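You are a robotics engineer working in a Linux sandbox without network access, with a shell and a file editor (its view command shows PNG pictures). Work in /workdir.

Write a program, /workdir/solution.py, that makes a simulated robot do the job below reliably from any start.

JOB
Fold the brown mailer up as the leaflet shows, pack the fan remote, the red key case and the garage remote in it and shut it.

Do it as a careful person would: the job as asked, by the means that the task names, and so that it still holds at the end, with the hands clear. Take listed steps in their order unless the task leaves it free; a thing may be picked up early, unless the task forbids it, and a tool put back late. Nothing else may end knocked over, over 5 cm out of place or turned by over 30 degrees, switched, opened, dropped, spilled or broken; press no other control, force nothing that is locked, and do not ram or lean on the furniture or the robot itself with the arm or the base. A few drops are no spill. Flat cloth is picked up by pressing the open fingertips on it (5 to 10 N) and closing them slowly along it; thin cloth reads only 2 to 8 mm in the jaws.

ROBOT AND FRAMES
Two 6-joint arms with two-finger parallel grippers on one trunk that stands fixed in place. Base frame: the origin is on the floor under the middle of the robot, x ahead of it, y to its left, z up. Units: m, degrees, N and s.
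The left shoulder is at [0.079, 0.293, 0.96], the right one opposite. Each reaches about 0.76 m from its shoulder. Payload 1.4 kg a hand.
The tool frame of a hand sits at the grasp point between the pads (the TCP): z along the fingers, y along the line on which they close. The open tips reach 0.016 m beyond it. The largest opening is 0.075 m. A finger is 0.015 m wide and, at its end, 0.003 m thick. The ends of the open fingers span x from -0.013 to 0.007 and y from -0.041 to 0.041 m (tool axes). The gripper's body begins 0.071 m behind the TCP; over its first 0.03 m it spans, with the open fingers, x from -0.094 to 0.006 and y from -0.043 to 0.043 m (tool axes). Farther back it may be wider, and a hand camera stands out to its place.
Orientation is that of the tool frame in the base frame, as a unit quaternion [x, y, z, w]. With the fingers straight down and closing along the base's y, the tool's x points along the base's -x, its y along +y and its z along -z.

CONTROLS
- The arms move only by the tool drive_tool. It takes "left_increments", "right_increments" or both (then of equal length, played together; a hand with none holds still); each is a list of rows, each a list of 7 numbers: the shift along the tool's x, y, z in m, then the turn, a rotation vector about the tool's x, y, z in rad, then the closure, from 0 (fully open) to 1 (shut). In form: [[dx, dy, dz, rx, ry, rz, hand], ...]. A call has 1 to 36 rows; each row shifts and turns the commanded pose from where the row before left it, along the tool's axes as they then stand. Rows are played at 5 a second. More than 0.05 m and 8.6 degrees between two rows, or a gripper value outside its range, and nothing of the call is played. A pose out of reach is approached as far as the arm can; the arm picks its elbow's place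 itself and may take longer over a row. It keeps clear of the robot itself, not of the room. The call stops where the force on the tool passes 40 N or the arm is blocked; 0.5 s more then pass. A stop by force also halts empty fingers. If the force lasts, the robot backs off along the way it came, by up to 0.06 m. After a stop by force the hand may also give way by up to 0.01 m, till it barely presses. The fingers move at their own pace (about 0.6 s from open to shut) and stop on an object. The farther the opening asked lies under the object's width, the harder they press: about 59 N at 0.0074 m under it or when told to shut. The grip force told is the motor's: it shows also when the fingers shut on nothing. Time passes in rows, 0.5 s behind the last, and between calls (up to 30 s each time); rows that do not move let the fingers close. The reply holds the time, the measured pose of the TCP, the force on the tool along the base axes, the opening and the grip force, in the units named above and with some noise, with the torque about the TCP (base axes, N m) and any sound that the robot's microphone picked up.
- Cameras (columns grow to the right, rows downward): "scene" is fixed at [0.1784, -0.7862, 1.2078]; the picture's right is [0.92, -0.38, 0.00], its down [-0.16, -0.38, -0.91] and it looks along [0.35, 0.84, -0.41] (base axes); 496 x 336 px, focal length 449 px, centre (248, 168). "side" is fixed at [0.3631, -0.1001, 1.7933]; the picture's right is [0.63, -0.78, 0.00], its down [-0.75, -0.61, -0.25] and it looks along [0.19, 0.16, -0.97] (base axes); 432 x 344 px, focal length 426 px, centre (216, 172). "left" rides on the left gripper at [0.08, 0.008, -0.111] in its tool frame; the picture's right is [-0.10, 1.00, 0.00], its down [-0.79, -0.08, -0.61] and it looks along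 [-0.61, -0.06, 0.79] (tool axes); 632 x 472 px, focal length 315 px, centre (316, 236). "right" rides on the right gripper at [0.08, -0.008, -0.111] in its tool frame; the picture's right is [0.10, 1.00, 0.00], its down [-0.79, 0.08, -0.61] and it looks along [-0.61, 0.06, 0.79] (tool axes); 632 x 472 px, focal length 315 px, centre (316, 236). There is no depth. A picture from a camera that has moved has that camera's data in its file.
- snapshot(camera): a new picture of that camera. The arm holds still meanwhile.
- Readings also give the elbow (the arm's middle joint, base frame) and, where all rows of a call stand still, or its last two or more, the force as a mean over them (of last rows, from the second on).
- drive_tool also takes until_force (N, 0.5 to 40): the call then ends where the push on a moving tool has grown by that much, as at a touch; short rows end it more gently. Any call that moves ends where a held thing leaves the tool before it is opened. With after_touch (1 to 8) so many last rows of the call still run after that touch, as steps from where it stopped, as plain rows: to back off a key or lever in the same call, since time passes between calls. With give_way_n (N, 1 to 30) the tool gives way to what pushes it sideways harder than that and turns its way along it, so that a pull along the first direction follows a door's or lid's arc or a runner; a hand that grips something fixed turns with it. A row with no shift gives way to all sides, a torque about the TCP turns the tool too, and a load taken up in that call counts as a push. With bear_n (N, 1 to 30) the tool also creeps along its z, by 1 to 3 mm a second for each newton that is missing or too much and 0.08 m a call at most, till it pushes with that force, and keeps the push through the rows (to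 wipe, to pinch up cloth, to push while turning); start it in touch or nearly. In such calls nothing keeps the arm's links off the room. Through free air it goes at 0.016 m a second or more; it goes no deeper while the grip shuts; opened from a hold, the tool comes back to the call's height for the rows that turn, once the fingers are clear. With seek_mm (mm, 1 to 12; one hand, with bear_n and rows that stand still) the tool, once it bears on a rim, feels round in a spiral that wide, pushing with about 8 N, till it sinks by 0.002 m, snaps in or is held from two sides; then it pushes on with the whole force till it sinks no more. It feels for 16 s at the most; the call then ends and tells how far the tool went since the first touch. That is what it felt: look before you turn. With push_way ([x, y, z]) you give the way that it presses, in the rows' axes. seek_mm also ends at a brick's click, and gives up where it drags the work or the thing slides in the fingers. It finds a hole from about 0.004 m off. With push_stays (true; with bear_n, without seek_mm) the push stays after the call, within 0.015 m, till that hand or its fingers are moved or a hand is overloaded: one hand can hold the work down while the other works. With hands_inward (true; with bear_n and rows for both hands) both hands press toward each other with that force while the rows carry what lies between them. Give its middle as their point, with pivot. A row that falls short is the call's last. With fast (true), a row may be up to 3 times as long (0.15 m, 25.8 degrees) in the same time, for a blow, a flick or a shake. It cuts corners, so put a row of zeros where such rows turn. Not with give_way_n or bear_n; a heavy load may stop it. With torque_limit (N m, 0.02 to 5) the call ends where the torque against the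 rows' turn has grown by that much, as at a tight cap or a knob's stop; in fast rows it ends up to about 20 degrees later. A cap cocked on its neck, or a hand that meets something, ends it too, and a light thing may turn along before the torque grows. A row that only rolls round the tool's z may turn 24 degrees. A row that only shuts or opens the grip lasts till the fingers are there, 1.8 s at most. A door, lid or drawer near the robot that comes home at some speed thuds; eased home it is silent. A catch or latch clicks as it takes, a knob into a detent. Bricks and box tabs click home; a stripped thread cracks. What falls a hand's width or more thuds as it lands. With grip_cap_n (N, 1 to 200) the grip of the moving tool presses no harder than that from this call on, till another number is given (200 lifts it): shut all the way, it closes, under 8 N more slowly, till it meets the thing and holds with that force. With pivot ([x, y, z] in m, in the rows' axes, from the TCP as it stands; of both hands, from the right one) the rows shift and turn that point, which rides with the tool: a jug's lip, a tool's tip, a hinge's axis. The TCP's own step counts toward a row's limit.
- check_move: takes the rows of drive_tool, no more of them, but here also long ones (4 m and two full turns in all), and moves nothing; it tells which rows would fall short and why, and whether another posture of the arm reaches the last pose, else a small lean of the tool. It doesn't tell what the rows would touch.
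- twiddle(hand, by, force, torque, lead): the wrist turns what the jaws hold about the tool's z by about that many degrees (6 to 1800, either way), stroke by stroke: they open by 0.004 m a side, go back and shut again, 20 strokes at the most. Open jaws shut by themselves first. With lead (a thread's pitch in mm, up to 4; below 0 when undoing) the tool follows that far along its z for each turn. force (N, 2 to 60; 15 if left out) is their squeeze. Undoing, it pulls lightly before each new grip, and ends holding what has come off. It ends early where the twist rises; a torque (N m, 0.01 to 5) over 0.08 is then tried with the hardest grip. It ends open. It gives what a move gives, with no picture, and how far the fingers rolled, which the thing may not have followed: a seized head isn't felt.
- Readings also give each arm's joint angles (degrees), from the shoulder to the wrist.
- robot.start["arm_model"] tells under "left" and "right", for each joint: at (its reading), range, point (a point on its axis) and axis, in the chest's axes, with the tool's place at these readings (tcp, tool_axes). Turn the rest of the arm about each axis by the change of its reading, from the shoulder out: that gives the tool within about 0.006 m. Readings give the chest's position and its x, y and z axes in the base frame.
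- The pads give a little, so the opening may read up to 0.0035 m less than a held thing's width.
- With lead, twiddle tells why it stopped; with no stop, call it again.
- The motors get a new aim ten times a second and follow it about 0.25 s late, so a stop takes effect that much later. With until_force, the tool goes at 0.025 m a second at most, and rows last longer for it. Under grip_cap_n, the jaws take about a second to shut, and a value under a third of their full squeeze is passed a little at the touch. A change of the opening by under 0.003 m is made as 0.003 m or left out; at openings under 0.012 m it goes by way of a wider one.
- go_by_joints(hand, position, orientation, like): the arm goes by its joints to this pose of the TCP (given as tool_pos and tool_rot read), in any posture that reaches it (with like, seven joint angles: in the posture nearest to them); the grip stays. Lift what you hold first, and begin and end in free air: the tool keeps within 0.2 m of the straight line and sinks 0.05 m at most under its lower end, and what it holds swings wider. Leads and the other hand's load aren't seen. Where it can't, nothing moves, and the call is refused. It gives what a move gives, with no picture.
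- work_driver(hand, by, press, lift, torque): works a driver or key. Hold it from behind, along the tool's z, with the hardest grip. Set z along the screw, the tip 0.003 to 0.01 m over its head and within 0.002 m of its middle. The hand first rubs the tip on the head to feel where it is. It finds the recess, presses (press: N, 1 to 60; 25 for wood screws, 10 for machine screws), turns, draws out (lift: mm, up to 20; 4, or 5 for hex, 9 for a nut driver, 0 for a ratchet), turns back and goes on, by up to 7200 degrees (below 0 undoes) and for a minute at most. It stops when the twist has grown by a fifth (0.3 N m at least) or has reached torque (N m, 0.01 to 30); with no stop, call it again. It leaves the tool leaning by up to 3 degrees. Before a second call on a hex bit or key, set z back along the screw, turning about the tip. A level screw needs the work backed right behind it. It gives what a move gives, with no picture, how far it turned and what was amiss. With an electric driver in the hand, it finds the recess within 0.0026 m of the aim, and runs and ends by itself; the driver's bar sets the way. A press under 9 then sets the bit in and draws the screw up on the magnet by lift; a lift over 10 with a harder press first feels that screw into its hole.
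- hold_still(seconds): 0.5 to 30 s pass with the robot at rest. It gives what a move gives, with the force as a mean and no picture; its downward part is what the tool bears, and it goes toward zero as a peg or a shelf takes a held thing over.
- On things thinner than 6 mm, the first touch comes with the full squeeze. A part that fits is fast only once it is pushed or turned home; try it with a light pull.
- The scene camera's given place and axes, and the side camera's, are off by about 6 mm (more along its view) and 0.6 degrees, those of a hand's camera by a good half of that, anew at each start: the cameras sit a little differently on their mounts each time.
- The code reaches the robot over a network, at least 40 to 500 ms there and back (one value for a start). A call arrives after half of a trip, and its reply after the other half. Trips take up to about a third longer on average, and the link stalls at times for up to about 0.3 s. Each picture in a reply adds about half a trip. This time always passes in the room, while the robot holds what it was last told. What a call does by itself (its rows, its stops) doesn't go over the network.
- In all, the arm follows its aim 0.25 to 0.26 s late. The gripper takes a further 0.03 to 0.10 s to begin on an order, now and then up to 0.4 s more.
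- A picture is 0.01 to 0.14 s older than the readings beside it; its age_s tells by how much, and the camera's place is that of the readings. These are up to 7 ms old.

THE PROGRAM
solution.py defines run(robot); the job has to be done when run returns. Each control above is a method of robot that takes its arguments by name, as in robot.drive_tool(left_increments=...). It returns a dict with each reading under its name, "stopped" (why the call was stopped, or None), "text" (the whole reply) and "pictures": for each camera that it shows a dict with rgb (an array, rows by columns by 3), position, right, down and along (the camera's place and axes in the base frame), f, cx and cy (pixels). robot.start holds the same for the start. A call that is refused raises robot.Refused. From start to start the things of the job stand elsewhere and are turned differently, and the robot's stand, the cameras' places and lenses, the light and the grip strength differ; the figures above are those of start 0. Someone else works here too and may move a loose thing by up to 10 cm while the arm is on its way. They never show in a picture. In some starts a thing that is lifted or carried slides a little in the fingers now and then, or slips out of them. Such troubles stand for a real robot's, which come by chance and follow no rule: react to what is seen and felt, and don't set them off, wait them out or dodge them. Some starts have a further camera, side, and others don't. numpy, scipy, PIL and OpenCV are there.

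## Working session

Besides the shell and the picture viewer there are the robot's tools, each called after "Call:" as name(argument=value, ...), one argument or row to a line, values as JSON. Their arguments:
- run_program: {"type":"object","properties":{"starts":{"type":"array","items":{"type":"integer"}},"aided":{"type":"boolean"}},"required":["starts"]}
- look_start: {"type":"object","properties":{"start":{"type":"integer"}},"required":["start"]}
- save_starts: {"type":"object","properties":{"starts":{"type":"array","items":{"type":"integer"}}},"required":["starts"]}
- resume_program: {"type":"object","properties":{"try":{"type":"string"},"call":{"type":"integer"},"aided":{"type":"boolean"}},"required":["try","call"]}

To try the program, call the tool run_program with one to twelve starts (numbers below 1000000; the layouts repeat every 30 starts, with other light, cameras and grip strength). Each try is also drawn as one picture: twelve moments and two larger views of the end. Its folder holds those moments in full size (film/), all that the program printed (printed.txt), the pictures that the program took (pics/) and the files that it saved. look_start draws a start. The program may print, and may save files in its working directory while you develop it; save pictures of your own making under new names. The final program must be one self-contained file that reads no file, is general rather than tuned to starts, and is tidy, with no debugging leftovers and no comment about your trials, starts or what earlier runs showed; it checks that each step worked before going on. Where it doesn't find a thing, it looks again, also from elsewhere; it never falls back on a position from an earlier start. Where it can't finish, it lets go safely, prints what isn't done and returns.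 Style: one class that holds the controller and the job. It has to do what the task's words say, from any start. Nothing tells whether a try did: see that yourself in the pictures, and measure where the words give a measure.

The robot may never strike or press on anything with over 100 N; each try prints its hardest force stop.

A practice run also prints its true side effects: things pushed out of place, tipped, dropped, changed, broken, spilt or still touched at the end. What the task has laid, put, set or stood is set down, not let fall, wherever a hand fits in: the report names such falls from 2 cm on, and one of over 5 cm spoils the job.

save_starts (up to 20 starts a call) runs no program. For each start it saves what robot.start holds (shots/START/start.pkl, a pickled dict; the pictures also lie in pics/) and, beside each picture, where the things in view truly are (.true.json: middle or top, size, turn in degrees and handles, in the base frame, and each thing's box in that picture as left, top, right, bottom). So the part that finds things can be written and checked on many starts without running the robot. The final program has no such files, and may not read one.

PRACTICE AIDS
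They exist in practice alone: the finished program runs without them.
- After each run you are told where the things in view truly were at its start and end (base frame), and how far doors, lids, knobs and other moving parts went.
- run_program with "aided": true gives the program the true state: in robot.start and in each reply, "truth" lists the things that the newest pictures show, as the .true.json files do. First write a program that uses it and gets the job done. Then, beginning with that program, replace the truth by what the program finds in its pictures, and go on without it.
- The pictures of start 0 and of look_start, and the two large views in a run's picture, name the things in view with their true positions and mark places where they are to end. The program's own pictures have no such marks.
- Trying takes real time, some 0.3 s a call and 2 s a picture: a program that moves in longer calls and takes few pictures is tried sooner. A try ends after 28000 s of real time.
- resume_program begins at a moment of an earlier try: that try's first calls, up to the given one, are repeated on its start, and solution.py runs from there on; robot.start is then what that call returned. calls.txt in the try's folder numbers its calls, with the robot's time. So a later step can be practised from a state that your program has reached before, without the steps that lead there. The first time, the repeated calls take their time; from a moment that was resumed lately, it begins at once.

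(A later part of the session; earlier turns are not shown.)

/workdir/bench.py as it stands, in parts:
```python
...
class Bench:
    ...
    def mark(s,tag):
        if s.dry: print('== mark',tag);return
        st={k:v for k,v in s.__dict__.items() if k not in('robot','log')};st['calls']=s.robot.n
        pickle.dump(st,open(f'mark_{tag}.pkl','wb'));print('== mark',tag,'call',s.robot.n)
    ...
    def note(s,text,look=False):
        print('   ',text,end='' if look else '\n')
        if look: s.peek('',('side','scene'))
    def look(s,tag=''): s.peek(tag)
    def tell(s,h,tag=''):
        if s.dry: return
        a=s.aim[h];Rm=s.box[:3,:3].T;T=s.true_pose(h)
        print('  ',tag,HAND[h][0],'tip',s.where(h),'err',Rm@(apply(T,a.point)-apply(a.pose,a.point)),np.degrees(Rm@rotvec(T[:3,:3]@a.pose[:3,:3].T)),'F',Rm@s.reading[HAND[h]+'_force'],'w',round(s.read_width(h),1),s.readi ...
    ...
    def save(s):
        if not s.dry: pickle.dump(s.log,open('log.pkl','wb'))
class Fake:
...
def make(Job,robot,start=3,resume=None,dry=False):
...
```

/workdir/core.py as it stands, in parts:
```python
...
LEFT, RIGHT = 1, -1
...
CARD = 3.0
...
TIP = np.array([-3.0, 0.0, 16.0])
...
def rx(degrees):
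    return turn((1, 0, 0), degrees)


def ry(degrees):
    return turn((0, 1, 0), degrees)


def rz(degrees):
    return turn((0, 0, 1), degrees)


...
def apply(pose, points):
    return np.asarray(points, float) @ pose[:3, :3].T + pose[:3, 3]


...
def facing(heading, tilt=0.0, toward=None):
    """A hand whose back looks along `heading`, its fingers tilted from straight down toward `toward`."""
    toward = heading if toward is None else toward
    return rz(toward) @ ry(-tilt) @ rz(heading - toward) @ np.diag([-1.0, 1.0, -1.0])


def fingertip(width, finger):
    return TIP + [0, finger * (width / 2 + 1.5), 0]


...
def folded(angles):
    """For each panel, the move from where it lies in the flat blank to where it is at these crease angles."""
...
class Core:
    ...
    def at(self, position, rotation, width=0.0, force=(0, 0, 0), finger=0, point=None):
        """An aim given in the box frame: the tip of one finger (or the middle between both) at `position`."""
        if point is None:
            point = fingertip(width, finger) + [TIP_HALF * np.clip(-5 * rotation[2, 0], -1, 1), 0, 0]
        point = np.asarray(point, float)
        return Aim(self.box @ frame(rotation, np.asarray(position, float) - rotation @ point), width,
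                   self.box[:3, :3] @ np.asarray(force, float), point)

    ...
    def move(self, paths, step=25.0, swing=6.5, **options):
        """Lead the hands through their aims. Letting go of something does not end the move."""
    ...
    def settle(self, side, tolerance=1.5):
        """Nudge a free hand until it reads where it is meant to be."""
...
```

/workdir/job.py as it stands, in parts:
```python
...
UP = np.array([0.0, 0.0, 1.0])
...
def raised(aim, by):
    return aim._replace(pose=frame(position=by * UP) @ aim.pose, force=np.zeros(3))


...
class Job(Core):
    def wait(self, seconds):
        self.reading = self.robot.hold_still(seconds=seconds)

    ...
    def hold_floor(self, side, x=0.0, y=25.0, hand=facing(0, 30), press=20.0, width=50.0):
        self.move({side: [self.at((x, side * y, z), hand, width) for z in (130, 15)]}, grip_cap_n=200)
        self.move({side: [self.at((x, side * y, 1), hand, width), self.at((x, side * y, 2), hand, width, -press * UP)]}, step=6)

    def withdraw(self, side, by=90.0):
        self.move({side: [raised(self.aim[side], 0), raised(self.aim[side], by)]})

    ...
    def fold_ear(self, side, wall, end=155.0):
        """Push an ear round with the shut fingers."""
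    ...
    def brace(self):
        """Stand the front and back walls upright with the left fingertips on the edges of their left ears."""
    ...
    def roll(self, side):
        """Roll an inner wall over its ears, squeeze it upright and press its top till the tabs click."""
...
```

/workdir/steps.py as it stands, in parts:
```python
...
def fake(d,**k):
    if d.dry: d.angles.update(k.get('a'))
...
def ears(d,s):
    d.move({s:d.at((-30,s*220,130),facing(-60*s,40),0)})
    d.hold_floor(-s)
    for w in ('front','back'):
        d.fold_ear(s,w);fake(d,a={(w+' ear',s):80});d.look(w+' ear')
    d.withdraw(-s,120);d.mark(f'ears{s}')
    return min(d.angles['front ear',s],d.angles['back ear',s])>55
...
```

```bash
cd /workdir && cat job.py steps.py bench.py chk.py solution.py
```

```text
from core import *

UP = np.array([0.0, 0.0, 1.0])
CARRIAGE = np.array([5.0, 0.0, -62.0])


def raised(aim, by):
    return aim._replace(pose=frame(position=by * UP) @ aim.pose, force=np.zeros(3))


def backed(aim, by):
    return aim._replace(pose=aim.pose @ frame(position=(0, 0, -by)), force=np.zeros(3))


class Job(Core):
    def wait(self, seconds):
        self.reading = self.robot.hold_still(seconds=seconds)

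    def park(self, side):
        self.move({side: self.at((-70, side * 230, 170), facing(-30 * side, 20), OPEN)})

    def hold_floor(self, side, x=0.0, y=25.0, hand=facing(0, 30), press=20.0, width=50.0):
        self.move({side: [self.at((x, side * y, z), hand, width) for z in (130, 15)]}, grip_cap_n=200)
        self.move({side: [self.at((x, side * y, 1), hand, width), self.at((x, side * y, 2), hand, width, -press * UP)]}, step=6)

    def withdraw(self, side, by=90.0):
        self.move({side: [raised(self.aim[side], 0), raised(self.aim[side], by)]})

    def pinch_up(self, side, hand, crease, outward, length, angle, end, ahead=18):
        """Take a panel between its crease and its edge and tip it up about the crease."""
        crease, outward = np.array([*crease, 0.0]), np.array([*outward, 0.0])
        axis, finger, press = np.cross(outward, UP), -np.sign(hand[:, 1] @ outward), 15.0
        tilt = max(-2.5, angle - ahead)
        span = length * np.cos(np.radians(angle - tilt))
        wide = OPEN if tilt < 0 else span + 11

        def inner(inside, height, tilt, width, force=0.0):
            return self.at(crease - inside * outward + height * UP, turn(axis, tilt) @ hand, width, -force * UP, finger)

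        def landed(width, height, force=0.0):
            aim = inner(9 - (wide - width) / 2 if tilt < 0 else 5, height + 2, tilt, width, force)
            return aim._replace(point=aim.point - [0, finger * 14 * (tilt < 0), 0])

        self.move({side: [raised(backed(landed(wide, 7), 30), 35), backed(landed(wide, 7), 30)]}, grip_cap_n=200)
        self.move({side: landed(wide, 7)}, step=12)
        self.settle(side)
        self.move({side: [landed(wide, -1), landed(wide, 0.5, press)]}, step=4)
        self.move({side: [landed(width, 0.5, press) for width in (*np.linspace(wide, span, 4)[1:], span, span)]})
        self.move({side: [landed(span, 0.5, press)._replace(width=span - 18)] * 4}, grip_cap_n=11)
        width = self.read_width(side)
        inside = (crease - self.where(side, inner(0, 0, tilt, width).point)) @ outward
        self.note(f'w {width:.1f} inside {inside:.1f}')
        self.move({side: [inner(inside, 2, t, width, press)._replace(width=span - 18) for t in (tilt, end)]}, swing=3)
        self.wait(3)
        self.note(f'w {self.read_width(side):.1f}', look=True)
        opened = min(OPEN, width + 14)
        self.move({side: [inner(inside, 2, end, width, press * 0.7)._replace(width=opened)] * 3}, grip_cap_n=200)
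        self.move({side: inner(inside, 2, end, width)._replace(width=opened)})
        self.move({side: [backed(self.aim[side], 35), raised(backed(self.aim[side], 35), 35)]})

    def hooked(self, panel, angles, edge, hand, width, finger, force, slope=0.0, depth=13.0):
        """A finger under a panel's edge or, once the panel has passed it, its tip on the panel's outer face."""
        pose = folded({**self.angles, **angles})[panel]
        normal, way = pose[:3, 2], hand @ rx(slope) @ UP
        outward = pose[:3, :3] @ np.cross(UP, PANELS[panel][2])
        passed = max(0.0, way @ normal)
        way = way - passed * (normal + outward)
        tip = apply(pose, (*edge, CARD / 2)) - CARD * normal + depth * way / np.linalg.norm(way)
        return self.at(tip, hand, width, force * normal, finger)

    def raise_front(self):
        def aim(angle, force=0.0):
            hand = ry(-np.interp(angle, [70, 110], [20, 0])) @ facing(90, 30)
            return self.hooked('front', {'front': angle}, (-122, -66), hand, OPEN, 1, force)

        start = aim(self.angles['front'])
        start = start._replace(pose=frame(position=self.box[:3, :3] @ (-15, 0, 0)) @ start.pose)
        self.move({RIGHT: [raised(start, 60), start]})
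        self.hold_floor(LEFT, 10, 35, facing(-90, 35))
        angles = np.linspace(self.angles['front'], 114, 16)
        self.move({RIGHT: [aim(angle, angle / 20) for angle in angles]}, step=12)
        self.wait(6)
        self.note('front', look=True)
        self.move({RIGHT: [aim(angle, max(0, angle - 70) / 8) for angle in np.linspace(114, 50, 8)]}, step=12)
        self.withdraw(RIGHT)

    def raise_back(self):
        """Slide the shut fingers under the lid, close to its crease, and swing it over with the back wall."""
        def aim(angle, force=0.0, out=76.0, under=3.0):
            pose, share = folded({'back': angle})['lid'], np.clip((angle - 24) / 86, 0, 1)
            hand = facing(10 + 70 * share, 70 - 4 * share, 84 + 4 * share)
            return self.at(apply(pose, (138, -out, -under)), hand, 0, force * pose[:3, 2], point=TIP)

        start = self.angles['back']
        self.move({RIGHT: [raised(aim(start, 0, 175, 12), 90), aim(start, 0, 175, 12)]})
        self.hold_floor(LEFT, -32, 45, facing(0, 40), 24)
        self.move({RIGHT: [aim(start, 0, 76, 12)] + [aim(angle, angle / 32) for angle in np.linspace(start, 116, 14)]}, step=14)
        self.wait(7)
        self.note('back', look=True)
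        self.move({RIGHT: [aim(angle, max(0, angle - 65) / 16) for angle in np.linspace(110, 50, 7)] + [aim(50, 0, 175, 6)]})
        self.withdraw(RIGHT, 60)

    def fold_ear(self, side, wall, end=155.0):
        """Push an ear round with the shut fingers."""
        ear, way = (wall + ' ear', side), 1 if wall == 'back' else -1

        def aim(angle, force=0.0, out=128.0):
            pose = folded({wall: self.angles[wall], ear: angle})[ear]
            return self.at(apply(pose, (way * 87, side * out, -4)), facing(-90 * side, 52), 0, force * pose[:3, 2], point=TIP)

        start = self.at((way * 112, side * 128, 26), facing(-90 * side, 52), point=TIP)
        self.move({side: [raised(backed(start, 60), 50), backed(start, 60), start]})
        self.move({side: [aim(angle, angle / 60) for angle in np.linspace(0, end, 11)]}, step=12)
        self.wait(5)
        self.note(f'ear', look=True)
        self.move({side: [aim(130, 1.2), aim(105, 0.4), aim(80), backed(aim(80), 60)]})

    def raise_side(self, side):
        hand = rx(-48 * side) @ facing(0, 20)

        def aim(out, height, push=0.0):
            return self.at((0, side * out, height), hand, 0, (0, -side * push, 0.4 * push), -side)

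        self.move({side: [aim(238, 110), aim(238, 10)]})
        self.hold_floor(-side)
        self.settle(side)
        self.move({side: [aim(216, 10), aim(204, 24, 1), aim(186, 36, 1)]}, step=8)
        self.note('lifted', look=True)
        self.move({side: [aim(160, 42, 1.5), aim(135, 45, 2)]}, step=10)
        self.note('lifted', look=True)
        self.move({side: [aim(110, 47, 3), aim(88, 47, 4)]}, step=10)
        self.wait(5)
        self.note('pushed', look=True)
        self.move({side: [aim(105, 47, 1), aim(135, 45), backed(aim(135, 45), 40)]})

    def rolled(self, side, total, force=(0, 0)):
        """The jaws astride a side wall whose inner wall has been turned by `total` from flat."""
        bend = (total - 90) / 2
        pose = folded({('outer', side): 90, ('top', side): bend, ('inner', side): bend})['inner', side]
        tip = apply(pose, (0, side * 205, -1.5))
        lean = np.interp(total, [120, 150, 180, 210, 240, 270], [55, 50, 30, 15, 5, 0])
        width = (94.7 - side * tip[1]) / np.cos(np.radians(lean)) - 1.5 if total >= 150 else 62
        return self.at(tip, rx(-lean * side) @ facing(0, 25), width, (0, -side * force[0], -force[1]), -side)

    def brace(self):
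        """Stand the front and back walls upright with the left fingertips on the edges of their left ears."""
        def spot(wall, angle, bend=0.0, lift=-2.0):
            way, ear = 1 if wall == 'back' else -1, (wall + ' ear', LEFT)
            angles = {wall: angle, ear: self.angles[ear] + bend * (112 - self.angles[ear])}
            return apply(folded(angles)[ear], (way * 110, 134.4, CARD / 2)) + lift * UP

        def aim(front, back, presses=(0, 0), inward=0.0):
            line = back - front
            width = min(OPEN, np.linalg.norm(line) - 3)
            hand = rz(np.degrees(np.arctan2(line[1], line[0]))) @ ry(-np.degrees(np.arcsin(line[2] / np.linalg.norm(line))))
            anchor, finger = (front, -1) if front[2] < back[2] else (back, 1)
            aim = self.at(anchor, hand @ facing(-90, 14), width, (0, -inward, -sum(presses)), point=fingertip(width, finger))
            return aim._replace(point=fingertip(width, (presses[1] - presses[0]) / (sum(presses) + 1e-6)))

        front, back = self.angles['front'], self.angles['back']
        self.move({LEFT: aim(spot('front', front, 0, 70), spot('back', back, 0, 80))}, grip_cap_n=200)
        self.hold_floor(RIGHT, 0, 40, rx(7) @ facing(0, 30), 12, 16)
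        if back < 52:
            over = spot('front', front, 0, 22)
            self.move({LEFT: aim(spot('front', front, 0, 32), spot('back', back, 0, 8))})
            self.settle(LEFT)
            self.move({LEFT: [aim(over, spot('back', back, 0, 0))]
                       + [aim(over, spot('back', angle), (0, 4)) for angle in (*np.linspace(back, 72, 5), 58)]
                       + [aim(over, spot('back', 58, 0, 0)), aim(over, spot('back', 58, 0, 20))]}, step=5)
            self.note('nudged', look=True)
            back = self.angles['back']
        over = spot('back', back, 0, 12)
        self.move({LEFT: aim(spot('front', front, 0, 8), over + 10 * UP)})
        self.settle(LEFT)
        self.move({LEFT: [aim(spot('front', front, 0, 0), over)]
                   + [aim(spot('front', angle), over, (4, 0)) for angle in np.linspace(front, 88, 8)]}, step=5)
        self.note('front', look=True)
        self.move({LEFT: [aim(spot('front', 88), spot('back', back, 0, 0), (4, 0))]
                   + [aim(spot('front', 88), spot('back', angle), (5, 5)) for angle in np.linspace(back, 88, 8)]}, step=4)
        self.note('up', look=True)
        self.move({LEFT: [aim(spot('front', 88 + 3 * t, t), spot('back', 88 + 3 * t, t), (5 + 3 * t,) * 2, 2 * t)
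                          for t in np.linspace(0, 1, 5)]}, step=4)
        self.note('both', look=True)

    def roll(self, side):
        """Roll an inner wall over its ears, squeeze it upright and press its top till the tabs click."""
        def astride(height, width, force=0.0, tilt=48):
            aim = self.at((1.3 * (tilt - 25), side * 89.5, height), facing(0, tilt), width, point=TIP)
            return aim._replace(point=CARRIAGE, force=-force * UP)

        start = self.rolled(side, 120)
        outside = start._replace(pose=frame(position=self.box[:3, :3] @ (0, 60 * side, 0)) @ start.pose)
        self.move({side: [raised(backed(outside, 20), 20), outside, start]}, grip_cap_n=15)
        self.note('120', look=True)
        self.move({side: [self.rolled(side, total, (1.5, 2)) for total in np.linspace(120, 180, 7)]}, step=8, swing=5)
        self.note('180', look=True)
        self.move({side: [self.rolled(side, total, (1.5, 2)) for total in np.linspace(180, 265, 10)]}, step=8, swing=5)
        self.note('265', look=True)
        self.move({side: [astride(30, 15, 0, 35), astride(29, 15)]}, step=6, swing=4)
        self.move({side: [astride(29, 0)] * 6}, grip_cap_n=5)
        self.note('shut', look=True)
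        for height, force in ((20, 3), (15, 9), (12, 15), (10, 20), (8, 25)):
            self.move({side: astride(height, 0, force)}, step=4)
            heard = 'click' in self.reading['text']
            self.note(f'{force}', look=True)
            if heard:
                break
        self.move({side: astride(22, 0, 2)})
"the experiment's stages (truth-aided)"
from bench import *
from job import *
def fake(d,**k):
    if d.dry: d.angles.update(k.get('a'))
def back(d):
    d.raise_back();fake(d,a={'back':61,('wing',-1):15});d.withdraw(1);d.look('back');d.mark('back')
    return d.angles['back']>55
def front(d):
    d.move({1:d.at((-30,200,150),facing(-30,20),50)})
    for i in range(4):
        a=d.angles['front'];lean,end=(0,30) if a<5 else (25,40)
        d.pinch_up(-1,facing(90,lean),(-59,-50),(-1,0),63,a,end);fake(d,a={'front':22});d.look('rel')
        if d.angles['front']>=14: break
    else: return
    d.raise_front();fake(d,a={'front':66});d.withdraw(1);d.look('front');d.mark('front')
    return d.angles['front']>55
def ears(d,s):
    d.move({s:d.at((-30,s*220,130),facing(-60*s,40),0)})
    d.hold_floor(-s)
    for w in ('front','back'):
        d.fold_ear(s,w);fake(d,a={(w+' ear',s):80});d.look(w+' ear')
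    d.withdraw(-s,120);d.mark(f'ears{s}')
    return min(d.angles['front ear',s],d.angles['back ear',s])>55
def side(d,s):
    d.move({-s:[raised(d.aim[-s],max(0,150-d.where(-s)[2])),d.at((-30,-s*190,170),facing(0,20),50)]})
    for i in range(4):
        a=d.angles['inner',s]+d.angles['top',s];end=37
        d.pinch_up(s,facing(0,20),(-6,s*163.2),(0,s),60,a,end);fake(d,a={('inner',s):22});d.look('rel')
        if d.angles['inner',s]+d.angles['top',s]>=14: break
    else: return
    d.raise_side(s);fake(d,a={('outer',s):50,('inner',s):25});d.withdraw(-s,120);d.look('side');d.mark(f'side{s}')
    return d.angles['outer',s]>35
def brace(d):
    d.move({-1:[raised(d.aim[-1],70),d.at((-20,-200,170),rx(10)@facing(0,25),50)]})
    d.brace();d.tell(1);fake(d,a={'front':90,'back':90})
    d.move({-1:[raised(d.aim[-1],0),d.at((-5,-48,75),rx(14)@facing(0,30),16),d.at((-20,-90,135),rx(25)@facing(0,25),16),d.at((-20,-200,170),rx(30)@facing(0,25),50)]});d.look('braced');d.mark('braced')
    return min(d.angles['front'],d.angles['back'])>84
"development wrapper: truth, logs, checkpoints, offline dry runs"
import pickle,json,glob,os,sys
from core import *
np.set_printoptions(precision=1,suppress=True,linewidth=170)
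OFF={3:{1:[0.51,-0.31,1.04,-2.05,0.21,0.42,-1.6,0.3,3.2,0.96,-0.52],-1:[-0.88,-0.58,0.9,3.96,-1.88,1.69,18.6,-0.2,-0.6,-0.83,0.03]},
     8:{1:[0.15,-0.02,0.53,1.26,0.92,1.82,6.2,-2.2,0.2,0.72,-0.58],-1:[0.35,-1.02,1.47,-1.47,1.46,-1.88,0,4.4,-0.9,-0.45,-0.29]}}
NAMES={'front wall':'front','back wall':'back','lid':'lid','tuck flap':'flap'}
for s_,n_ in HAND.items():
    for a_,b_ in (('front ear','front ear'),('back ear','back ear'),('outer wall','outer'),('wall top','top'),('inner wall','inner'),('lid wing','wing')): NAMES[f'{n_} {a_}']=(b_,s_)
def short(k): return {'front':'FW','back':'BW','lid':'LID','flap':'TF'}[k] if isinstance(k,str) else 'LR'[k[1]<0]+{'front ear':'FE','back ear':'BE','outer':'O','top':'T','inner':'I','wing':'W'}[k[0]]
def showang(a): return ' '.join(f'{short(k)}{a[k]:.0f}' for k in PANELS if k in a and abs(a[k])>0.7)
def spheres(c,side,q,width):
    T,P,A=c.forward(side,q);w=width/2
    S=[(P[2]+(P[3]-P[2])*t,22,'fore') for t in np.linspace(0,0.9,8)]+[(P[3],53,'w1'),(P[4]+A[4]*side*28,37,'w2')]
    L=[((-44,0,z),27,'roll') for z in np.linspace(-210,-100,5)]+[((x,y,-80),9,'plate') for x in np.linspace(-85.5,-2.5,5) for y in np.linspace(-41,41,5)]
    for s in(-1,1): L+=[((-3,s*w,5),8,'tip'),((-36,s*(w+17),-45),11,'fing')]
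    L+=[((90,8*side,-112),16,'cam'),((30,8*side,-115),8,'boom')]
    S+=[(apply(T,p),r,n) for p,r,n in L]
    return np.array([s[0] for s in S]),np.array([s[1] for s in S]),[s[2] for s in S]
def hand_points(side,width):
    P=[];N=[]
    for f in(-1,1):
        for t in np.linspace(0.15,1,10):
            for u in np.linspace(0,1,5):
                for v in(0,1): P.append([4-u*(12+67*t),f*(width/2+v*(3+23*t)),16-76*t]);N.append(f'fing{f:+d}')
    for x in np.linspace(-94,6,8):
        for y in np.linspace(-43,43,7):
            for z in(-71,-100): P.append([x,y,z]);N.append('plate')
    for z in np.linspace(-100,-200,6):
        for a in np.arange(0,6.28,0.7): P.append([-44+29*np.cos(a),29*np.sin(a),z]);N.append('motor')
    for x in np.linspace(6,80,8): P.append([x,8*side,-115]);N.append('boom')
    for d in np.r_[np.eye(3),-np.eye(3)]: P.append(np.array([88,8*side,-114])+12*d);N.append('cam')
    return np.array(P),N
def panel_gap(P,angles):
    "distance of points (box frame) to each panel"
    out={}
    for k,T in folded(angles).items():
        X=apply(inverse(T),P);poly=np.array(PANELS[k][3],float);a=poly;b=np.roll(poly,-1,0);e=b-a
        d=X[:,None,:2]-a;t=np.clip((d*e).sum(2)/(e*e).sum(1),0,1);dist=np.linalg.norm(d-t[...,None]*e,axis=2).min(1)
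        ins=(((a[:,1]>X[:,None,1])!=(b[:,1]>X[:,None,1]))&(d[...,0]<e[:,0]*d[...,1]/np.where(e[:,1]==0,1e-9,e[:,1]))).sum(1)%2==1
        out[k]=np.hypot(np.where(ins,0,dist),X[:,2]-1.5)-1.5
    return out
class Counter:
    def __init__(s,robot,n=0): s.r=robot;s.n=n;s.start=robot.start;s.Refused=getattr(robot,'Refused',RuntimeError)
    def __getattr__(s,k):
        f=getattr(s.r,k)
        def g(**a):
            s.n+=1;r=f(**a)
            if r.get('stopped'): print('  STOP',s.n,r['stopped'])
            for l in r.get('text','').split('\n'):
                if 'sound' in l or 'heard' in l or 'out of reach' in l: print('  !',s.n,l[:200])
            return r
        return g
class Bench:
    dry=False
    def begin(s,robot,start,resume=None):
        s.log=[];s.worst={};s.truth={}
        if resume:
            run,tag=resume;st=pickle.load(open(glob.glob(f'/workdir/runs/{run:03d}_*/mark_{tag}.pkl')[0],'rb'));n=st.pop('calls');st.pop('dry',0);st.pop('settle',0);s.__dict__.update(st);s.robot=Counter(robot,n)
            if s.dry: robot.T={h:s.command[h].copy() for h in SIDES}
            return
        s.base_init(Counter(robot))
        if start in OFF:
            for h in SIDES:
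                o=OFF[start][h];p=s.chain[h]['points'][0];s.offset[h]=np.radians(o[:6]);s.mount[h]=frame(position=p+o[6:9])@frame(spin(np.radians(o[9:]+[0])))@frame(position=-p);s.take_over(h)
            s.peek('start')
    def mark(s,tag):
        if s.dry: print('== mark',tag);return
        st={k:v for k,v in s.__dict__.items() if k not in('robot','log')};st['calls']=s.robot.n
        pickle.dump(st,open(f'mark_{tag}.pkl','wb'));print('== mark',tag,'call',s.robot.n)
    def peek(s,tag='',cams=('side',),use=True):
        if s.dry:
            if tag!='start': print('  --',tag,showang(s.angles))
            return
        a={};m=None
        for c in cams:
            r=s.robot.snapshot(camera=c);tr={t['name']:t for t in r.get('truth') or []};s.truth.update(tr)
            s.log.append(dict(tag=tag,cam=c,pic=r['pictures'][c],r={k:v for k,v in s.reading.items() if k not in('pictures','text')},truth=r.get('truth'),call=s.robot.n))
            a.update({NAMES[k[13:]]:t['now'] for k,t in tr.items() if 'now' in t and k[13:] in NAMES});m=tr.get('brown mailer',m)
        if use:
            s.angles.update(a)
            if m: s.box=frame(rz(m['yaw']+90),[m['centre'][0]*1000,m['centre'][1]*1000,TABLE])
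        print('  [%d]'%(len(s.log)-1),tag,'t',s.reading['t'],showang(a),'|',m and (m['centre'],m['yaw']+90,m['tilt']))
    def note(s,text,look=False):
        print('   ',text,end='' if look else '\n')
        if look: s.peek('',('side','scene'))
    def look(s,tag=''): s.peek(tag)
    def tell(s,h,tag=''):
        if s.dry: return
        a=s.aim[h];Rm=s.box[:3,:3].T;T=s.true_pose(h)
        print('  ',tag,HAND[h][0],'tip',s.where(h),'err',Rm@(apply(T,a.point)-apply(a.pose,a.point)),np.degrees(Rm@rotvec(T[:3,:3]@a.pose[:3,:3].T)),'F',Rm@s.reading[HAND[h]+'_force'],'w',round(s.read_width(h),1),s.reading[HAND[h]+'_grasp_force'])
    def low(s,key,v,what):
        if key not in s.worst or v<s.worst[key][0]: s.worst[key]=(v,what)
    def note_miss(s,h,q,miss):
        if miss>2: s.low('UNREACH',-miss,(HAND[h],np.degrees(q).round()))
        lim=s.chain[h]['range'];m=np.degrees(np.minimum(q-lim[:,0],lim[:,1]-q))
        if m.min()<4: s.low('LIMIT',m.min(),(HAND[h],int(m.argmin())))
    def note_step(s):
        S={h:spheres(s,h,s.joints[h],s.aim[h].width) for h in SIDES};(p,r,n),(p2,r2,n2)=S[1],S[-1]
        D=np.linalg.norm(p[:,None]-p2,axis=2)-r[:,None]-r2;i,j=np.unravel_index(D.argmin(),D.shape)
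        if D.min()<15: s.low('HANDS',D.min(),(n[i],n2[j]))
        for h,(p,r,n) in S.items():
            d=np.linalg.norm(np.maximum(np.abs(p-[-40,0,827.5])-[200,433,27.5],0),axis=1)-r
            if d.min()<15: s.low('PLATFORM',d.min(),(HAND[h],n[d.argmin()]))
            if s.dry:
                P,N=hand_points(h,s.aim[h].width);P=apply(inverse(s.box)@s.aim[h].pose,P);z=np.where([k[0]=='f' for k in N],99,P[:,2])
                if z.min()<10: s.low('TABLE',z.min(),(HAND[h],N[z.argmin()]))
                for k,d in panel_gap(P,s.angles).items():
                    if d.min()<3: s.low(f'touch {HAND[h][0]} '+('floor' if k=='floor' else short(k)),d.min(),N[d.argmin()])
    def drive(s,rows,**kw):
        if s.worst: print('  WARN',s.robot.n+1,'; '.join(f'{k} {v[0]:.0f} {v[1]}' for k,v in s.worst.items()));s.worst={}
        return super().drive(rows,**kw)
    def save(s):
        if not s.dry: pickle.dump(s.log,open('log.pkl','wb'))
class Fake:
    "offline stand-in: goes exactly where it is told"
    def __init__(s,start=3):
        s.start=pickle.load(open(f'/workdir/shots/{start}/start.pkl','rb'));s.r=dict(s.start,stopped=None,text='')
        s.T={h:frame(Rotation.from_quat(s.r[HAND[h]+'_tool_rot']).as_matrix(),1000*np.array(s.r[HAND[h]+'_tool_pos'])) for h in SIDES}
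    def drive_tool(s,**k):
        for h,n in HAND.items():
            for row in k.get(n+'_increments',[]):
                assert np.linalg.norm(row[:3])<0.05 and np.linalg.norm(row[3:6])<np.radians(8.6),row
                s.T[h]=s.T[h]@frame(spin(row[3:6]),1000*np.array(row[:3]));s.r[n+'_grip_width']=0.075*(1-row[6]) if k.get('grip_cap_n',200)>100 else s.r[n+'_grip_width']
            s.r[n+'_tool_pos']=s.T[h][:3,3]/1000;s.r[n+'_tool_rot']=Rotation.from_matrix(s.T[h][:3,:3]).as_quat()
        return dict(s.r)
    def hold_still(s,**k): return dict(s.r)
def make(Job,robot,start=3,resume=None,dry=False):
    class B(Bench,Job):
        def __init__(s): pass
        def base_init(s,r): Job.__init__(s,r)
    b=B();b.dry=dry
    b.begin(robot,start,resume)
    if dry: b.settle=lambda *a,**k:None;b.true_pose=lambda h,j=None:b.aim[h].pose
    if dry and not resume: b.box=frame(position=(400,0,TABLE))
    return b
def go(d,paths,**k):
    if not d.move(paths,**k): raise Unfinished('stop')
from bench import *
from job import *
def dry(x0=400,y0=0,start=3):
    d=make(Job,Fake(start),start=None,dry=True);d.box=frame(position=(x0,y0,TABLE));return d
SEED={1:np.radians([-30,80,70,-60,0,0.]),-1:np.radians([30,80,70,-60,0,0.])}
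def ik(d,h,aim,q=None):
    best=None
    for q0 in ([q] if q is not None else [])+[d.joints[h]]:
        j,m=d.joints_for(h,aim.pose,q0)
        if best is None or m<best[1]: best=(j,m)
        if m<0.5: break
    j,m=best;lim=d.chain[h]['range'];return j,m,np.degrees(np.minimum(j-lim[:,0],lim[:,1]-j))
def check(d,h,aim,angles,q=None,other=None,show=True,tag=''):
    j,m,mar=ik(d,h,aim,q)
    P,N=hand_points(h,aim.width);P=apply(inverse(d.box)@aim.pose,P);z=np.where([k[0]=='f' for k in N],99,P[:,2])
    S,r,n=spheres(d,h,j,aim.width);Sb=apply(inverse(d.box),S);arm=[i for i,k in enumerate(n) if k in('fore','w1','w2')]
    za=(Sb[arm,2]-r[arm]).min()
    pl=(np.linalg.norm(np.maximum(np.abs(S-[-40,0,827.5])-[200,433,27.5],0),axis=1)-r).min()
    A={**d.angles,**angles};g={k:(v.min(),N[v.argmin()]) for k,v in panel_gap(P,A).items()}
    for k,v in panel_gap(Sb[arm],A).items():
        if (v-r[arm]).min()<g[k][0]: g[k]=((v-r[arm]).min(),'arm')
    hh=99
    if other is not None:
        j2,_,_=ik(d,-h,other);S2,r2,n2=spheres(d,-h,j2,other.width);D=np.linalg.norm(S[:,None]-S2,axis=2)-r[:,None]-r2;hh=D.min()
    if show: print(tag,f'miss {m:.0f} lim {mar.min():.0f}(j{mar.argmin()}) table {z.min():.0f} {N[z.argmin()]} fz {P[:,2].min():.0f} arm {za:.0f} plat {pl:.0f} hands {hh:.0f} |',' '.join(f"{'floor' if k=='floor' else short(k)}:{v[0]:.0f}{v[1]}" for k,v in g.items() if v[0]<8))
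    return j,dict(miss=m,lim=mar.min(),table=min(z.min(),za),plat=pl,hands=hh,g=g)
import sys; sys.path.insert(0,'/workdir')
from steps import *
def run(robot,dry=False):
    d=make(Job,robot,3,resume=(53,'ears1'),dry=dry)
    try: job(d)
    finally: d.save()
def job(d):
    if not(side(d,1) and side(d,-1) and brace(d)): return
    d.roll(-1);d.look('rolled');d.mark('rolled-1')
if __name__=='__main__': run(Fake(),True)
```

```bash
cd /workdir && cat mont.py && tail -42 runs/054_start3/printed.txt | cut -c1-260
```

```text
import sys,pickle,numpy as np,cv2
def mont(ims,cols,out,scale=1,labels=None):
    h=max(i.shape[0] for i in ims);w=max(i.shape[1] for i in ims)
    rows=(len(ims)+cols-1)//cols;W=np.zeros((rows*h,cols*w,3),np.uint8)
    for k,i in enumerate(ims):
        i=np.ascontiguousarray(i).copy()
        if labels: cv2.putText(i,str(labels[k]),(4,16),0,0.5,(255,255,0),1,cv2.LINE_AA)
        W[k//cols*h:k//cols*h+i.shape[0],k%cols*w:k%cols*w+i.shape[1]]=i
    if scale!=1: W=cv2.resize(W,None,fx=scale,fy=scale,interpolation=cv2.INTER_CUBIC if scale>1 else cv2.INTER_AREA)
    cv2.imwrite(out,W[:,:,::-1])
if __name__=='__main__':
    import glob
    run=glob.glob(f'runs/{int(sys.argv[1]):03d}_*')[0];L=pickle.load(open(run+'/log.pkl','rb'))
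    idx=eval(sys.argv[2],{'N':len(L),'L':L}) if len(sys.argv)>2 else range(len(L));idx=list(idx)
    cols=int(sys.argv[3]) if len(sys.argv)>3 else 3;sc=float(sys.argv[4]) if len(sys.argv)>4 else 1
    ims=[L[i]['pic']['rgb'][::-1,::-1] if L[i]['cam'] in('left','right') else L[i]['pic']['rgb'] for i in idx]
    mont(ims,cols,'v/a.png',sc,[f"{i} {L[i]['cam']} {L[i]['tag']}" for i in idx])
    w 54.0 inside -7.0
    w 53.6  [1]  t 378.1 FW49 LFE102 LBE92 LI38 RFE96 RT1 | ([0.418, -0.038, 0.742], 2.0, 0)
  [2] rel t 383.7 FW49 LFE102 LBE92 LT-1 LI14 RFE96 RT1 | ([0.417, -0.041, 0.741], 3.0, 0)
    w 58.1 inside -3.1
    w 56.2  [4]  t 404.9 FW49 LFE101 LBE98 LI53 RFE96 RT1 | ([0.416, -0.039, 0.742], 3.0, 0)
  [5] rel t 410.6 FW49 LFE101 LBE92 LI27 RFE96 RT1 | ([0.417, -0.042, 0.742], 3.0, 0)
    lifted  [7]  t 426.4 FW49 BW46 LFE101 LBE92 LO6 LT6 LI41 RFE96 RBE91 RT1 | ([0.417, -0.042, 0.741], 3.0, 0)
    lifted  [9]  t 429.2 FW49 BW46 LFE101 LBE91 LO42 LT2 LI28 RFE96 RBE91 RT1 | ([0.418, -0.045, 0.741], 2.0, 0)
    pushed  [11]  t 437.7 FW50 BW46 LFE118 LBE115 LO105 LT1 LI28 RFE96 RBE91 RT1 | ([0.418, -0.045, 0.741], 2.0, 0)
  [12] side t 443.7 FW50 BW46 LFE102 LBE92 LO59 LT1 LI28 RFE96 RBE91 | ([0.418, -0.045, 0.741], 2.0, 0)
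== mark side1 call 209
    w 55.5 inside -4.6
    w 53.3  [14]  t 470.6 FW50 LFE102 LO58 LT1 LI28 RFE96 RBE92 RI39 RW1 | ([0.418, -0.046, 0.742], 2.0, 0)
  [15] rel t 476.1 FW50 LFE101 LO58 LT1 LI28 RFE96 RBE92 RT-2 RI15 RW1 | ([0.417, -0.043, 0.741], 1.0, 0)
    w 57.3 inside -2.6
    w 56.2  [17]  t 497.2 FW50 LFE101 LO58 LT1 LI28 RFE96 RBE98 RI53 RW1 | ([0.418, -0.044, 0.742], 1.0, 0)
  [18] rel t 502.7 FW50 LFE101 LO58 LT1 LI28 RFE97 RBE92 RI27 RW1 | ([0.416, -0.039, 0.742], 0.0, 0)
    lifted  [20]  t 519.6 FW50 BW48 LFE101 LBE91 LO58 LT1 RFE97 RBE92 RO6 RT6 RI41 | ([0.416, -0.039, 0.741], 0.0, 0)
    lifted  [22]  t 522.4 FW50 BW48 LFE101 LBE91 LO58 LT1 RFE97 RBE92 RO43 RT2 RI28 | ([0.416, -0.038, 0.741], 0.0, 0)
    pushed  [24]  t 531.0 FW50 BW48 LFE101 LBE91 LO58 LT1 RFE120 RBE118 RO107 RT1 RI28 | ([0.416, -0.038, 0.741], 0.0, 0)
  [25] side t 537.0 FW50 LFE101 LBE91 LO58 LT1 LI28 RFE97 RBE92 RO60 RT1 RI28 | ([0.417, -0.038, 0.741], 0.0, 0)
== mark side-1 call 259
  WARN 262 HANDS 6 ('plate', 'w2')
  ! 262 right hand out of reach, approached as far as the arm can: row 12 (row 12: the arm would meet the other arm; short by 0.004 m and 0.0 degrees)
  WARN 263 HANDS 8 ('plate', 'w2')
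  ! 263 right hand out of reach, approached as far as the arm can: row 1 (row 1: the arm would meet the other arm; short by 0.013 m and 1.0 degrees)
  WARN 264 HANDS 5 ('plate', 'w2')
  ! 264 left hand out of reach, approached as far as the arm can: row 1 (row 1: the arm would meet the other arm; short by 0.025 m and 5.0 degrees)
  WARN 265 HANDS 4 ('plate', 'w2')
  ! 265 left hand out of reach, approached as far as the arm can: row 1 (row 1: the arm would meet the other arm; short by 0.007 m and 1.0 degrees)
    nudged  [27]  t 550.1 FW50 BW48 LFE101 LO58 LT1 LI28 RFE97 RBE92 RO60 RT1 RI28 | ([0.417, -0.038, 0.741], 0.0, 0)
  WARN 268 HANDS 5 ('plate', 'w2')
  WARN 272 HANDS 4 ('w2', 'w2')
    front  [29]  t 559.7 FW92 BW48 LFE102 LBE91 LO58 LT1 LI28 RFE97 RBE92 RO60 RT1 | ([0.417, -0.038, 0.741], 0.0, 0)
  WARN 275 HANDS 11 ('w2', 'w2')
    up  [31]  t 563.5 FW60 BW92 LFE103 LBE98 LO57 LT1 LI28 RFE97 RBE92 RO60 RT1 | ([0.419, -0.037, 0.742], 0.0, 0)
  WARN 278 HANDS 7 ('plate', 'plate')
    both  [33]  t 566.1 FW57 BW57 LFE77 LBE92 LO57 LT1 LI28 RFE96 RBE92 RO60 RT1 | ([0.415, -0.034, 0.741], 1.0, 0)
    l tip [-18.8  74.5   6.5] err [-24.    4.2 -43.3] [ 1.8  5.6 -1.2] F [ 1.2 -1.9  9. ] w 31.8 1.4
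  WARN 281 HANDS 7 ('plate', 'plate')
  [34] braced t 570.4 FW57 BW57 LFE77 LBE92 LO57 LT1 LI28 RFE95 RT1 RI28 | ([0.415, -0.034, 0.741], 1.0, 0)
== mark braced call 282
```

```bash
cd /workdir && python3 mont.py 54 "[25,27,28,29,30,31]" 3 1.0
```

```text
(no output)
```

View /workdir/v/a.png

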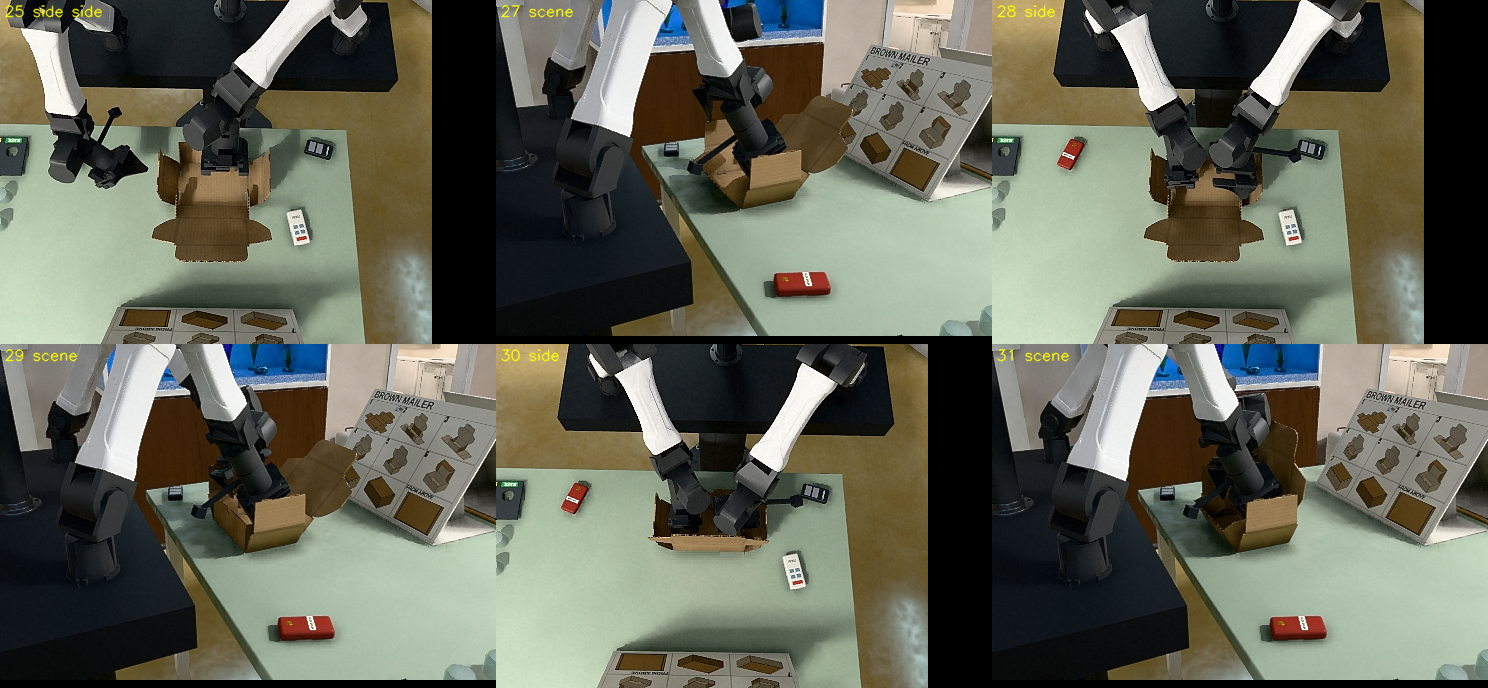

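```bash
cd /workdir && python3 - <<'E'
import re
s=open('job.py').read()
a=s.index("    def raise_back(self):");b=s.index("    def fold_ear(")
s=s[:a]+'''    def paddle(self, angle, force=0.0, out=76.0, under=3.0):
        """The right hand's shut fingers under the lid, close to its crease, with the back wall at `angle`."""
        pose, share = folded({'back': angle})['lid'], np.clip((angle - 24) / 86, 0, 1)
        hand = facing(10 + 70 * share, 70 - 4 * share, 84 + 4 * share)
        return self.at(apply(pose, (138, -out, -under)), hand, 0, force * pose[:3, 2], point=TIP)

    def raise_back(self):
        aim, start = self.paddle, self.angles['back']
        self.move({RIGHT: [raised(aim(start, 0, 175, 12), 90), aim(start, 0, 175, 12)]})
        self.hold_floor(LEFT, -32, 45, facing(0, 40), 24)
        self.move({RIGHT: [aim(start, 0, 76, 12)] + [aim(angle, angle / 32) for angle in np.linspace(start, 116, 14)]}, step=14)
        self.wait(7)
        self.note('back', look=True)
        self.move({RIGHT: [aim(angle, max(0, angle - 65) / 16) for angle in np.linspace(110, 50, 7)] + [aim(50, 0, 175, 6)]})
        self.withdraw(RIGHT, 60)

'''+s[b:]
a=s.index("    def brace(self):");b=s.index("    def roll(self")
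s=s[:a]+'''    def brace(self):
        """Stand the front and back walls upright with the left fingertips on the top edges of their left ears."""
        def spot(wall, angle, lift=0.0, bend=0.0):
            way, ear = 1 if wall == 'back' else -1, (wall + ' ear', LEFT)
            angles = {wall: angle, ear: self.angles[ear] + bend * (106 - self.angles[ear])}
            return apply(folded(angles)[ear], (way * 118.7, 117, CARD / 2)) + lift * UP

        def aim(front, back, presses=(0, 0)):
            line = back - front
            hand = rz(np.degrees(np.arctan2(line[1], line[0]))) @ ry(-np.degrees(np.arcsin(line[2] / np.linalg.norm(line))))
            aim = self.at(front, hand @ facing(-90, 14), width, (0, 0, -sum(presses)), point=fingertip(width, -1))
            return aim._replace(point=fingertip(width, (presses[1] - presses[0]) / (sum(presses) + 1e-6)))

        def raising(angle, lift, press=0.0):
            front = spot('front', angle, lift)
            return aim(front, front + spot('back', 90, 15) - spot('front', 90), (press, 0))

        width = np.linalg.norm(spot('back', 91) - spot('front', 91)) - 3
        front, back = self.angles['front'], self.angles['back']
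        away = self.paddle(back, 0, 175, 12)
        self.move({LEFT: [raising(front, 70), raising(front, 8)], RIGHT: [raised(away, 60), away]}, grip_cap_n=200)
        self.settle(LEFT)
        self.move({LEFT: [raising(front, 0)] + [raising(angle, -1, press) for angle, press in
                                                zip(np.linspace(front, 91, 9), np.linspace(3, 9, 9))]}, step=5)
        self.note('front', look=True)
        self.move({RIGHT: [self.paddle(back, 0, 76, 12)]
                   + [self.paddle(angle, (angle - back) / 20) for angle in np.linspace(back, 89, 7)]}, step=14)
        self.note('back', look=True)
        self.move({LEFT: [aim(spot('front', 91, -1), spot('back', 91, -1), (9, 0))]
                   + [aim(spot('front', 91, -1, t), spot('back', 91, -1, t), (10, 10)) for t in (0, 0.5, 1)]}, step=4, swing=3)
        self.note('both', look=True)
        self.move({RIGHT: [self.paddle(86, 0, 76, 12), self.paddle(80, 0, 175, 12)]})

'''+s[b:]
open('job.py','w').write(s)
s=open('steps.py').read()
a=s.index("def brace(d):")
s=s[:a]+'''def brace(d):
    d.brace();d.tell(1);fake(d,a={'front':90,'back':90})
    d.move({-1:[raised(d.aim[-1],70),d.at((-20,-200,170),rx(30)@facing(0,25),50)]});d.look('braced');d.mark('braced')
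    return min(d.angles['front'],d.angles['back'])>84
'''
open('steps.py','w').write(s)
E
cat > solution.py <<'E'
import sys; sys.path.insert(0,'/workdir')
from steps import *
def run(robot,dry=False):
    d=make(Job,robot,3,resume=(54,'side-1'),dry=dry)
    try: job(d)
    finally: d.save()
def job(d):
    if not brace(d): return
    d.roll(-1);d.look('rolled');d.mark('rolled-1')
if __name__=='__main__': run(Fake(),True)
E
python3 solution.py | grep -E "WARN|Err|mark|line" | cut -c1-250
```

```text
  WARN 262 touch r RW -1 fing-1; touch r LID -1 fing+1; touch r RI 0 fing+1
  WARN 263 touch r RI 1 fing+1
  WARN 264 touch r RI 1 fing+1
  WARN 265 touch l LID 2 fing+1; touch l LW 2 fing+1
== mark braced
  WARN 266 touch l LID 2 fing+1; touch l LW 2 fing+1; touch r RI -1 fing-1; touch r RO 1 fing-1; touch r RT -1 fing-1
  WARN 267 touch l LID 2 fing+1; touch l LW 2 fing+1; touch r RO -1 fing-1; touch r RT -1 fing-1; touch r RI -1 fing-1
  WARN 268 touch l LID 2 fing+1; touch l LW 2 fing+1; touch r RI -1 fing-1; touch r RFE 1 fing+1
  WARN 269 touch l LID 2 fing+1; touch l LW 2 fing+1; touch r RFE 0 fing+1; touch r RI 2 plate
  WARN 270 touch l LID 2 fing+1; touch l LW 2 fing+1; touch r RBE -1 fing-1; touch r RI 3 plate
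  WARN 271 touch l LID 2 fing+1; touch l LW 2 fing+1; touch r RBE -1 fing-1; touch r RI 3 plate; touch r RFE 2 fing-1
  WARN 272 touch l LID 2 fing+1; touch l LW 2 fing+1; touch r RFE 1 fing-1; touch r RBE -1 fing-1; touch r RI 3 plate
  WARN 273 touch l LID 2 fing+1; touch l LW 2 fing+1; touch r RFE 1 plate; touch r RBE -1 fing-1; touch r RI 3 plate; touch r RO 3 fing-1
  WARN 274 touch l LID 2 fing+1; touch l LW 2 fing+1; touch r RFE 0 plate; touch r RBE -1 fing-1; touch r RO 2 fing-1; touch r RI 3 plate
  WARN 275 touch l LID 2 fing+1; touch l LW 2 fing+1; touch r RFE 0 plate; touch r RBE -1 fing-1; touch r RO 1 fing-1; touch r RI 3 plate
  WARN 276 touch l LID 2 fing+1; touch l LW 2 fing+1; touch r RFE 0 plate; touch r RBE -1 fing-1; touch r RO 1 fing-1; touch r RI 3 plate
== mark rolled-1
```

```bash
cd /workdir && python3 - <<'E'
s=open('job.py').read()
s=s.replace("def paddle(self, angle, force=0.0, out=76.0, under=3.0):","def paddle(self, angle, force=0.0, out=76.0, under=3.0, veer=0.0):")
s=s.replace("hand = facing(10 + 70 * share, 70 - 4 * share, 84 + 4 * share)","hand = facing(10 + 70 * share + veer, 70 - 4 * share, 84 + 4 * share + veer)")
s=s.replace("away = self.paddle(back, 0, 175, 12)","away = self.paddle(back, 0, 175, 16, 6)")
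s=s.replace("""[self.paddle(back, 0, 76, 12)]
                   + [self.paddle(angle, (angle - back) / 20) for angle in np.linspace(back, 89, 7)]}""","""[self.paddle(back, 0, 76, 14, 6)]
                   + [self.paddle(angle, (angle - back) / 20, veer=angle / 6) for angle in np.linspace(back, 89, 7)]}""")
s=s.replace("[self.paddle(86, 0, 76, 12), self.paddle(80, 0, 175, 12)]","[self.paddle(86, 0, 76, 12, 14), self.paddle(80, 0, 175, 20, 6)]")
open('job.py','w').write(s)
E
python3 solution.py | grep -E "WARN|Err|mark|line" | cut -c1-250 | head -8
```

```text
  WARN 260 UNREACH -100 ('right', array([ -8.,  80.,  22.,  84.,  24., -62.])); LIMIT 4 ('right', 3)
  WARN 262 touch r RW -1 fing+1; touch r LID -1 fing+1; touch r RI -1 fing+1
  WARN 263 touch r RI -1 fing+1
  WARN 265 touch l LID 2 fing+1; touch l LW 2 fing+1; UNREACH -23 ('right', array([ -7.,  60.,  52.,  84.,  26., -88.])); LIMIT 4 ('right', 3)
== mark braced
  WARN 266 touch l LID 2 fing+1; touch l LW 2 fing+1; touch r RI -1 fing-1; touch r RO 1 fing-1; touch r RT -1 fing-1
  WARN 267 touch l LID 2 fing+1; touch l LW 2 fing+1; touch r RO -1 fing-1; touch r RT -1 fing-1; touch r RI -1 fing-1
  WARN 268 touch l LID 2 fing+1; touch l LW 2 fing+1; touch r RI -1 fing-1; touch r RFE 1 fing+1
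```

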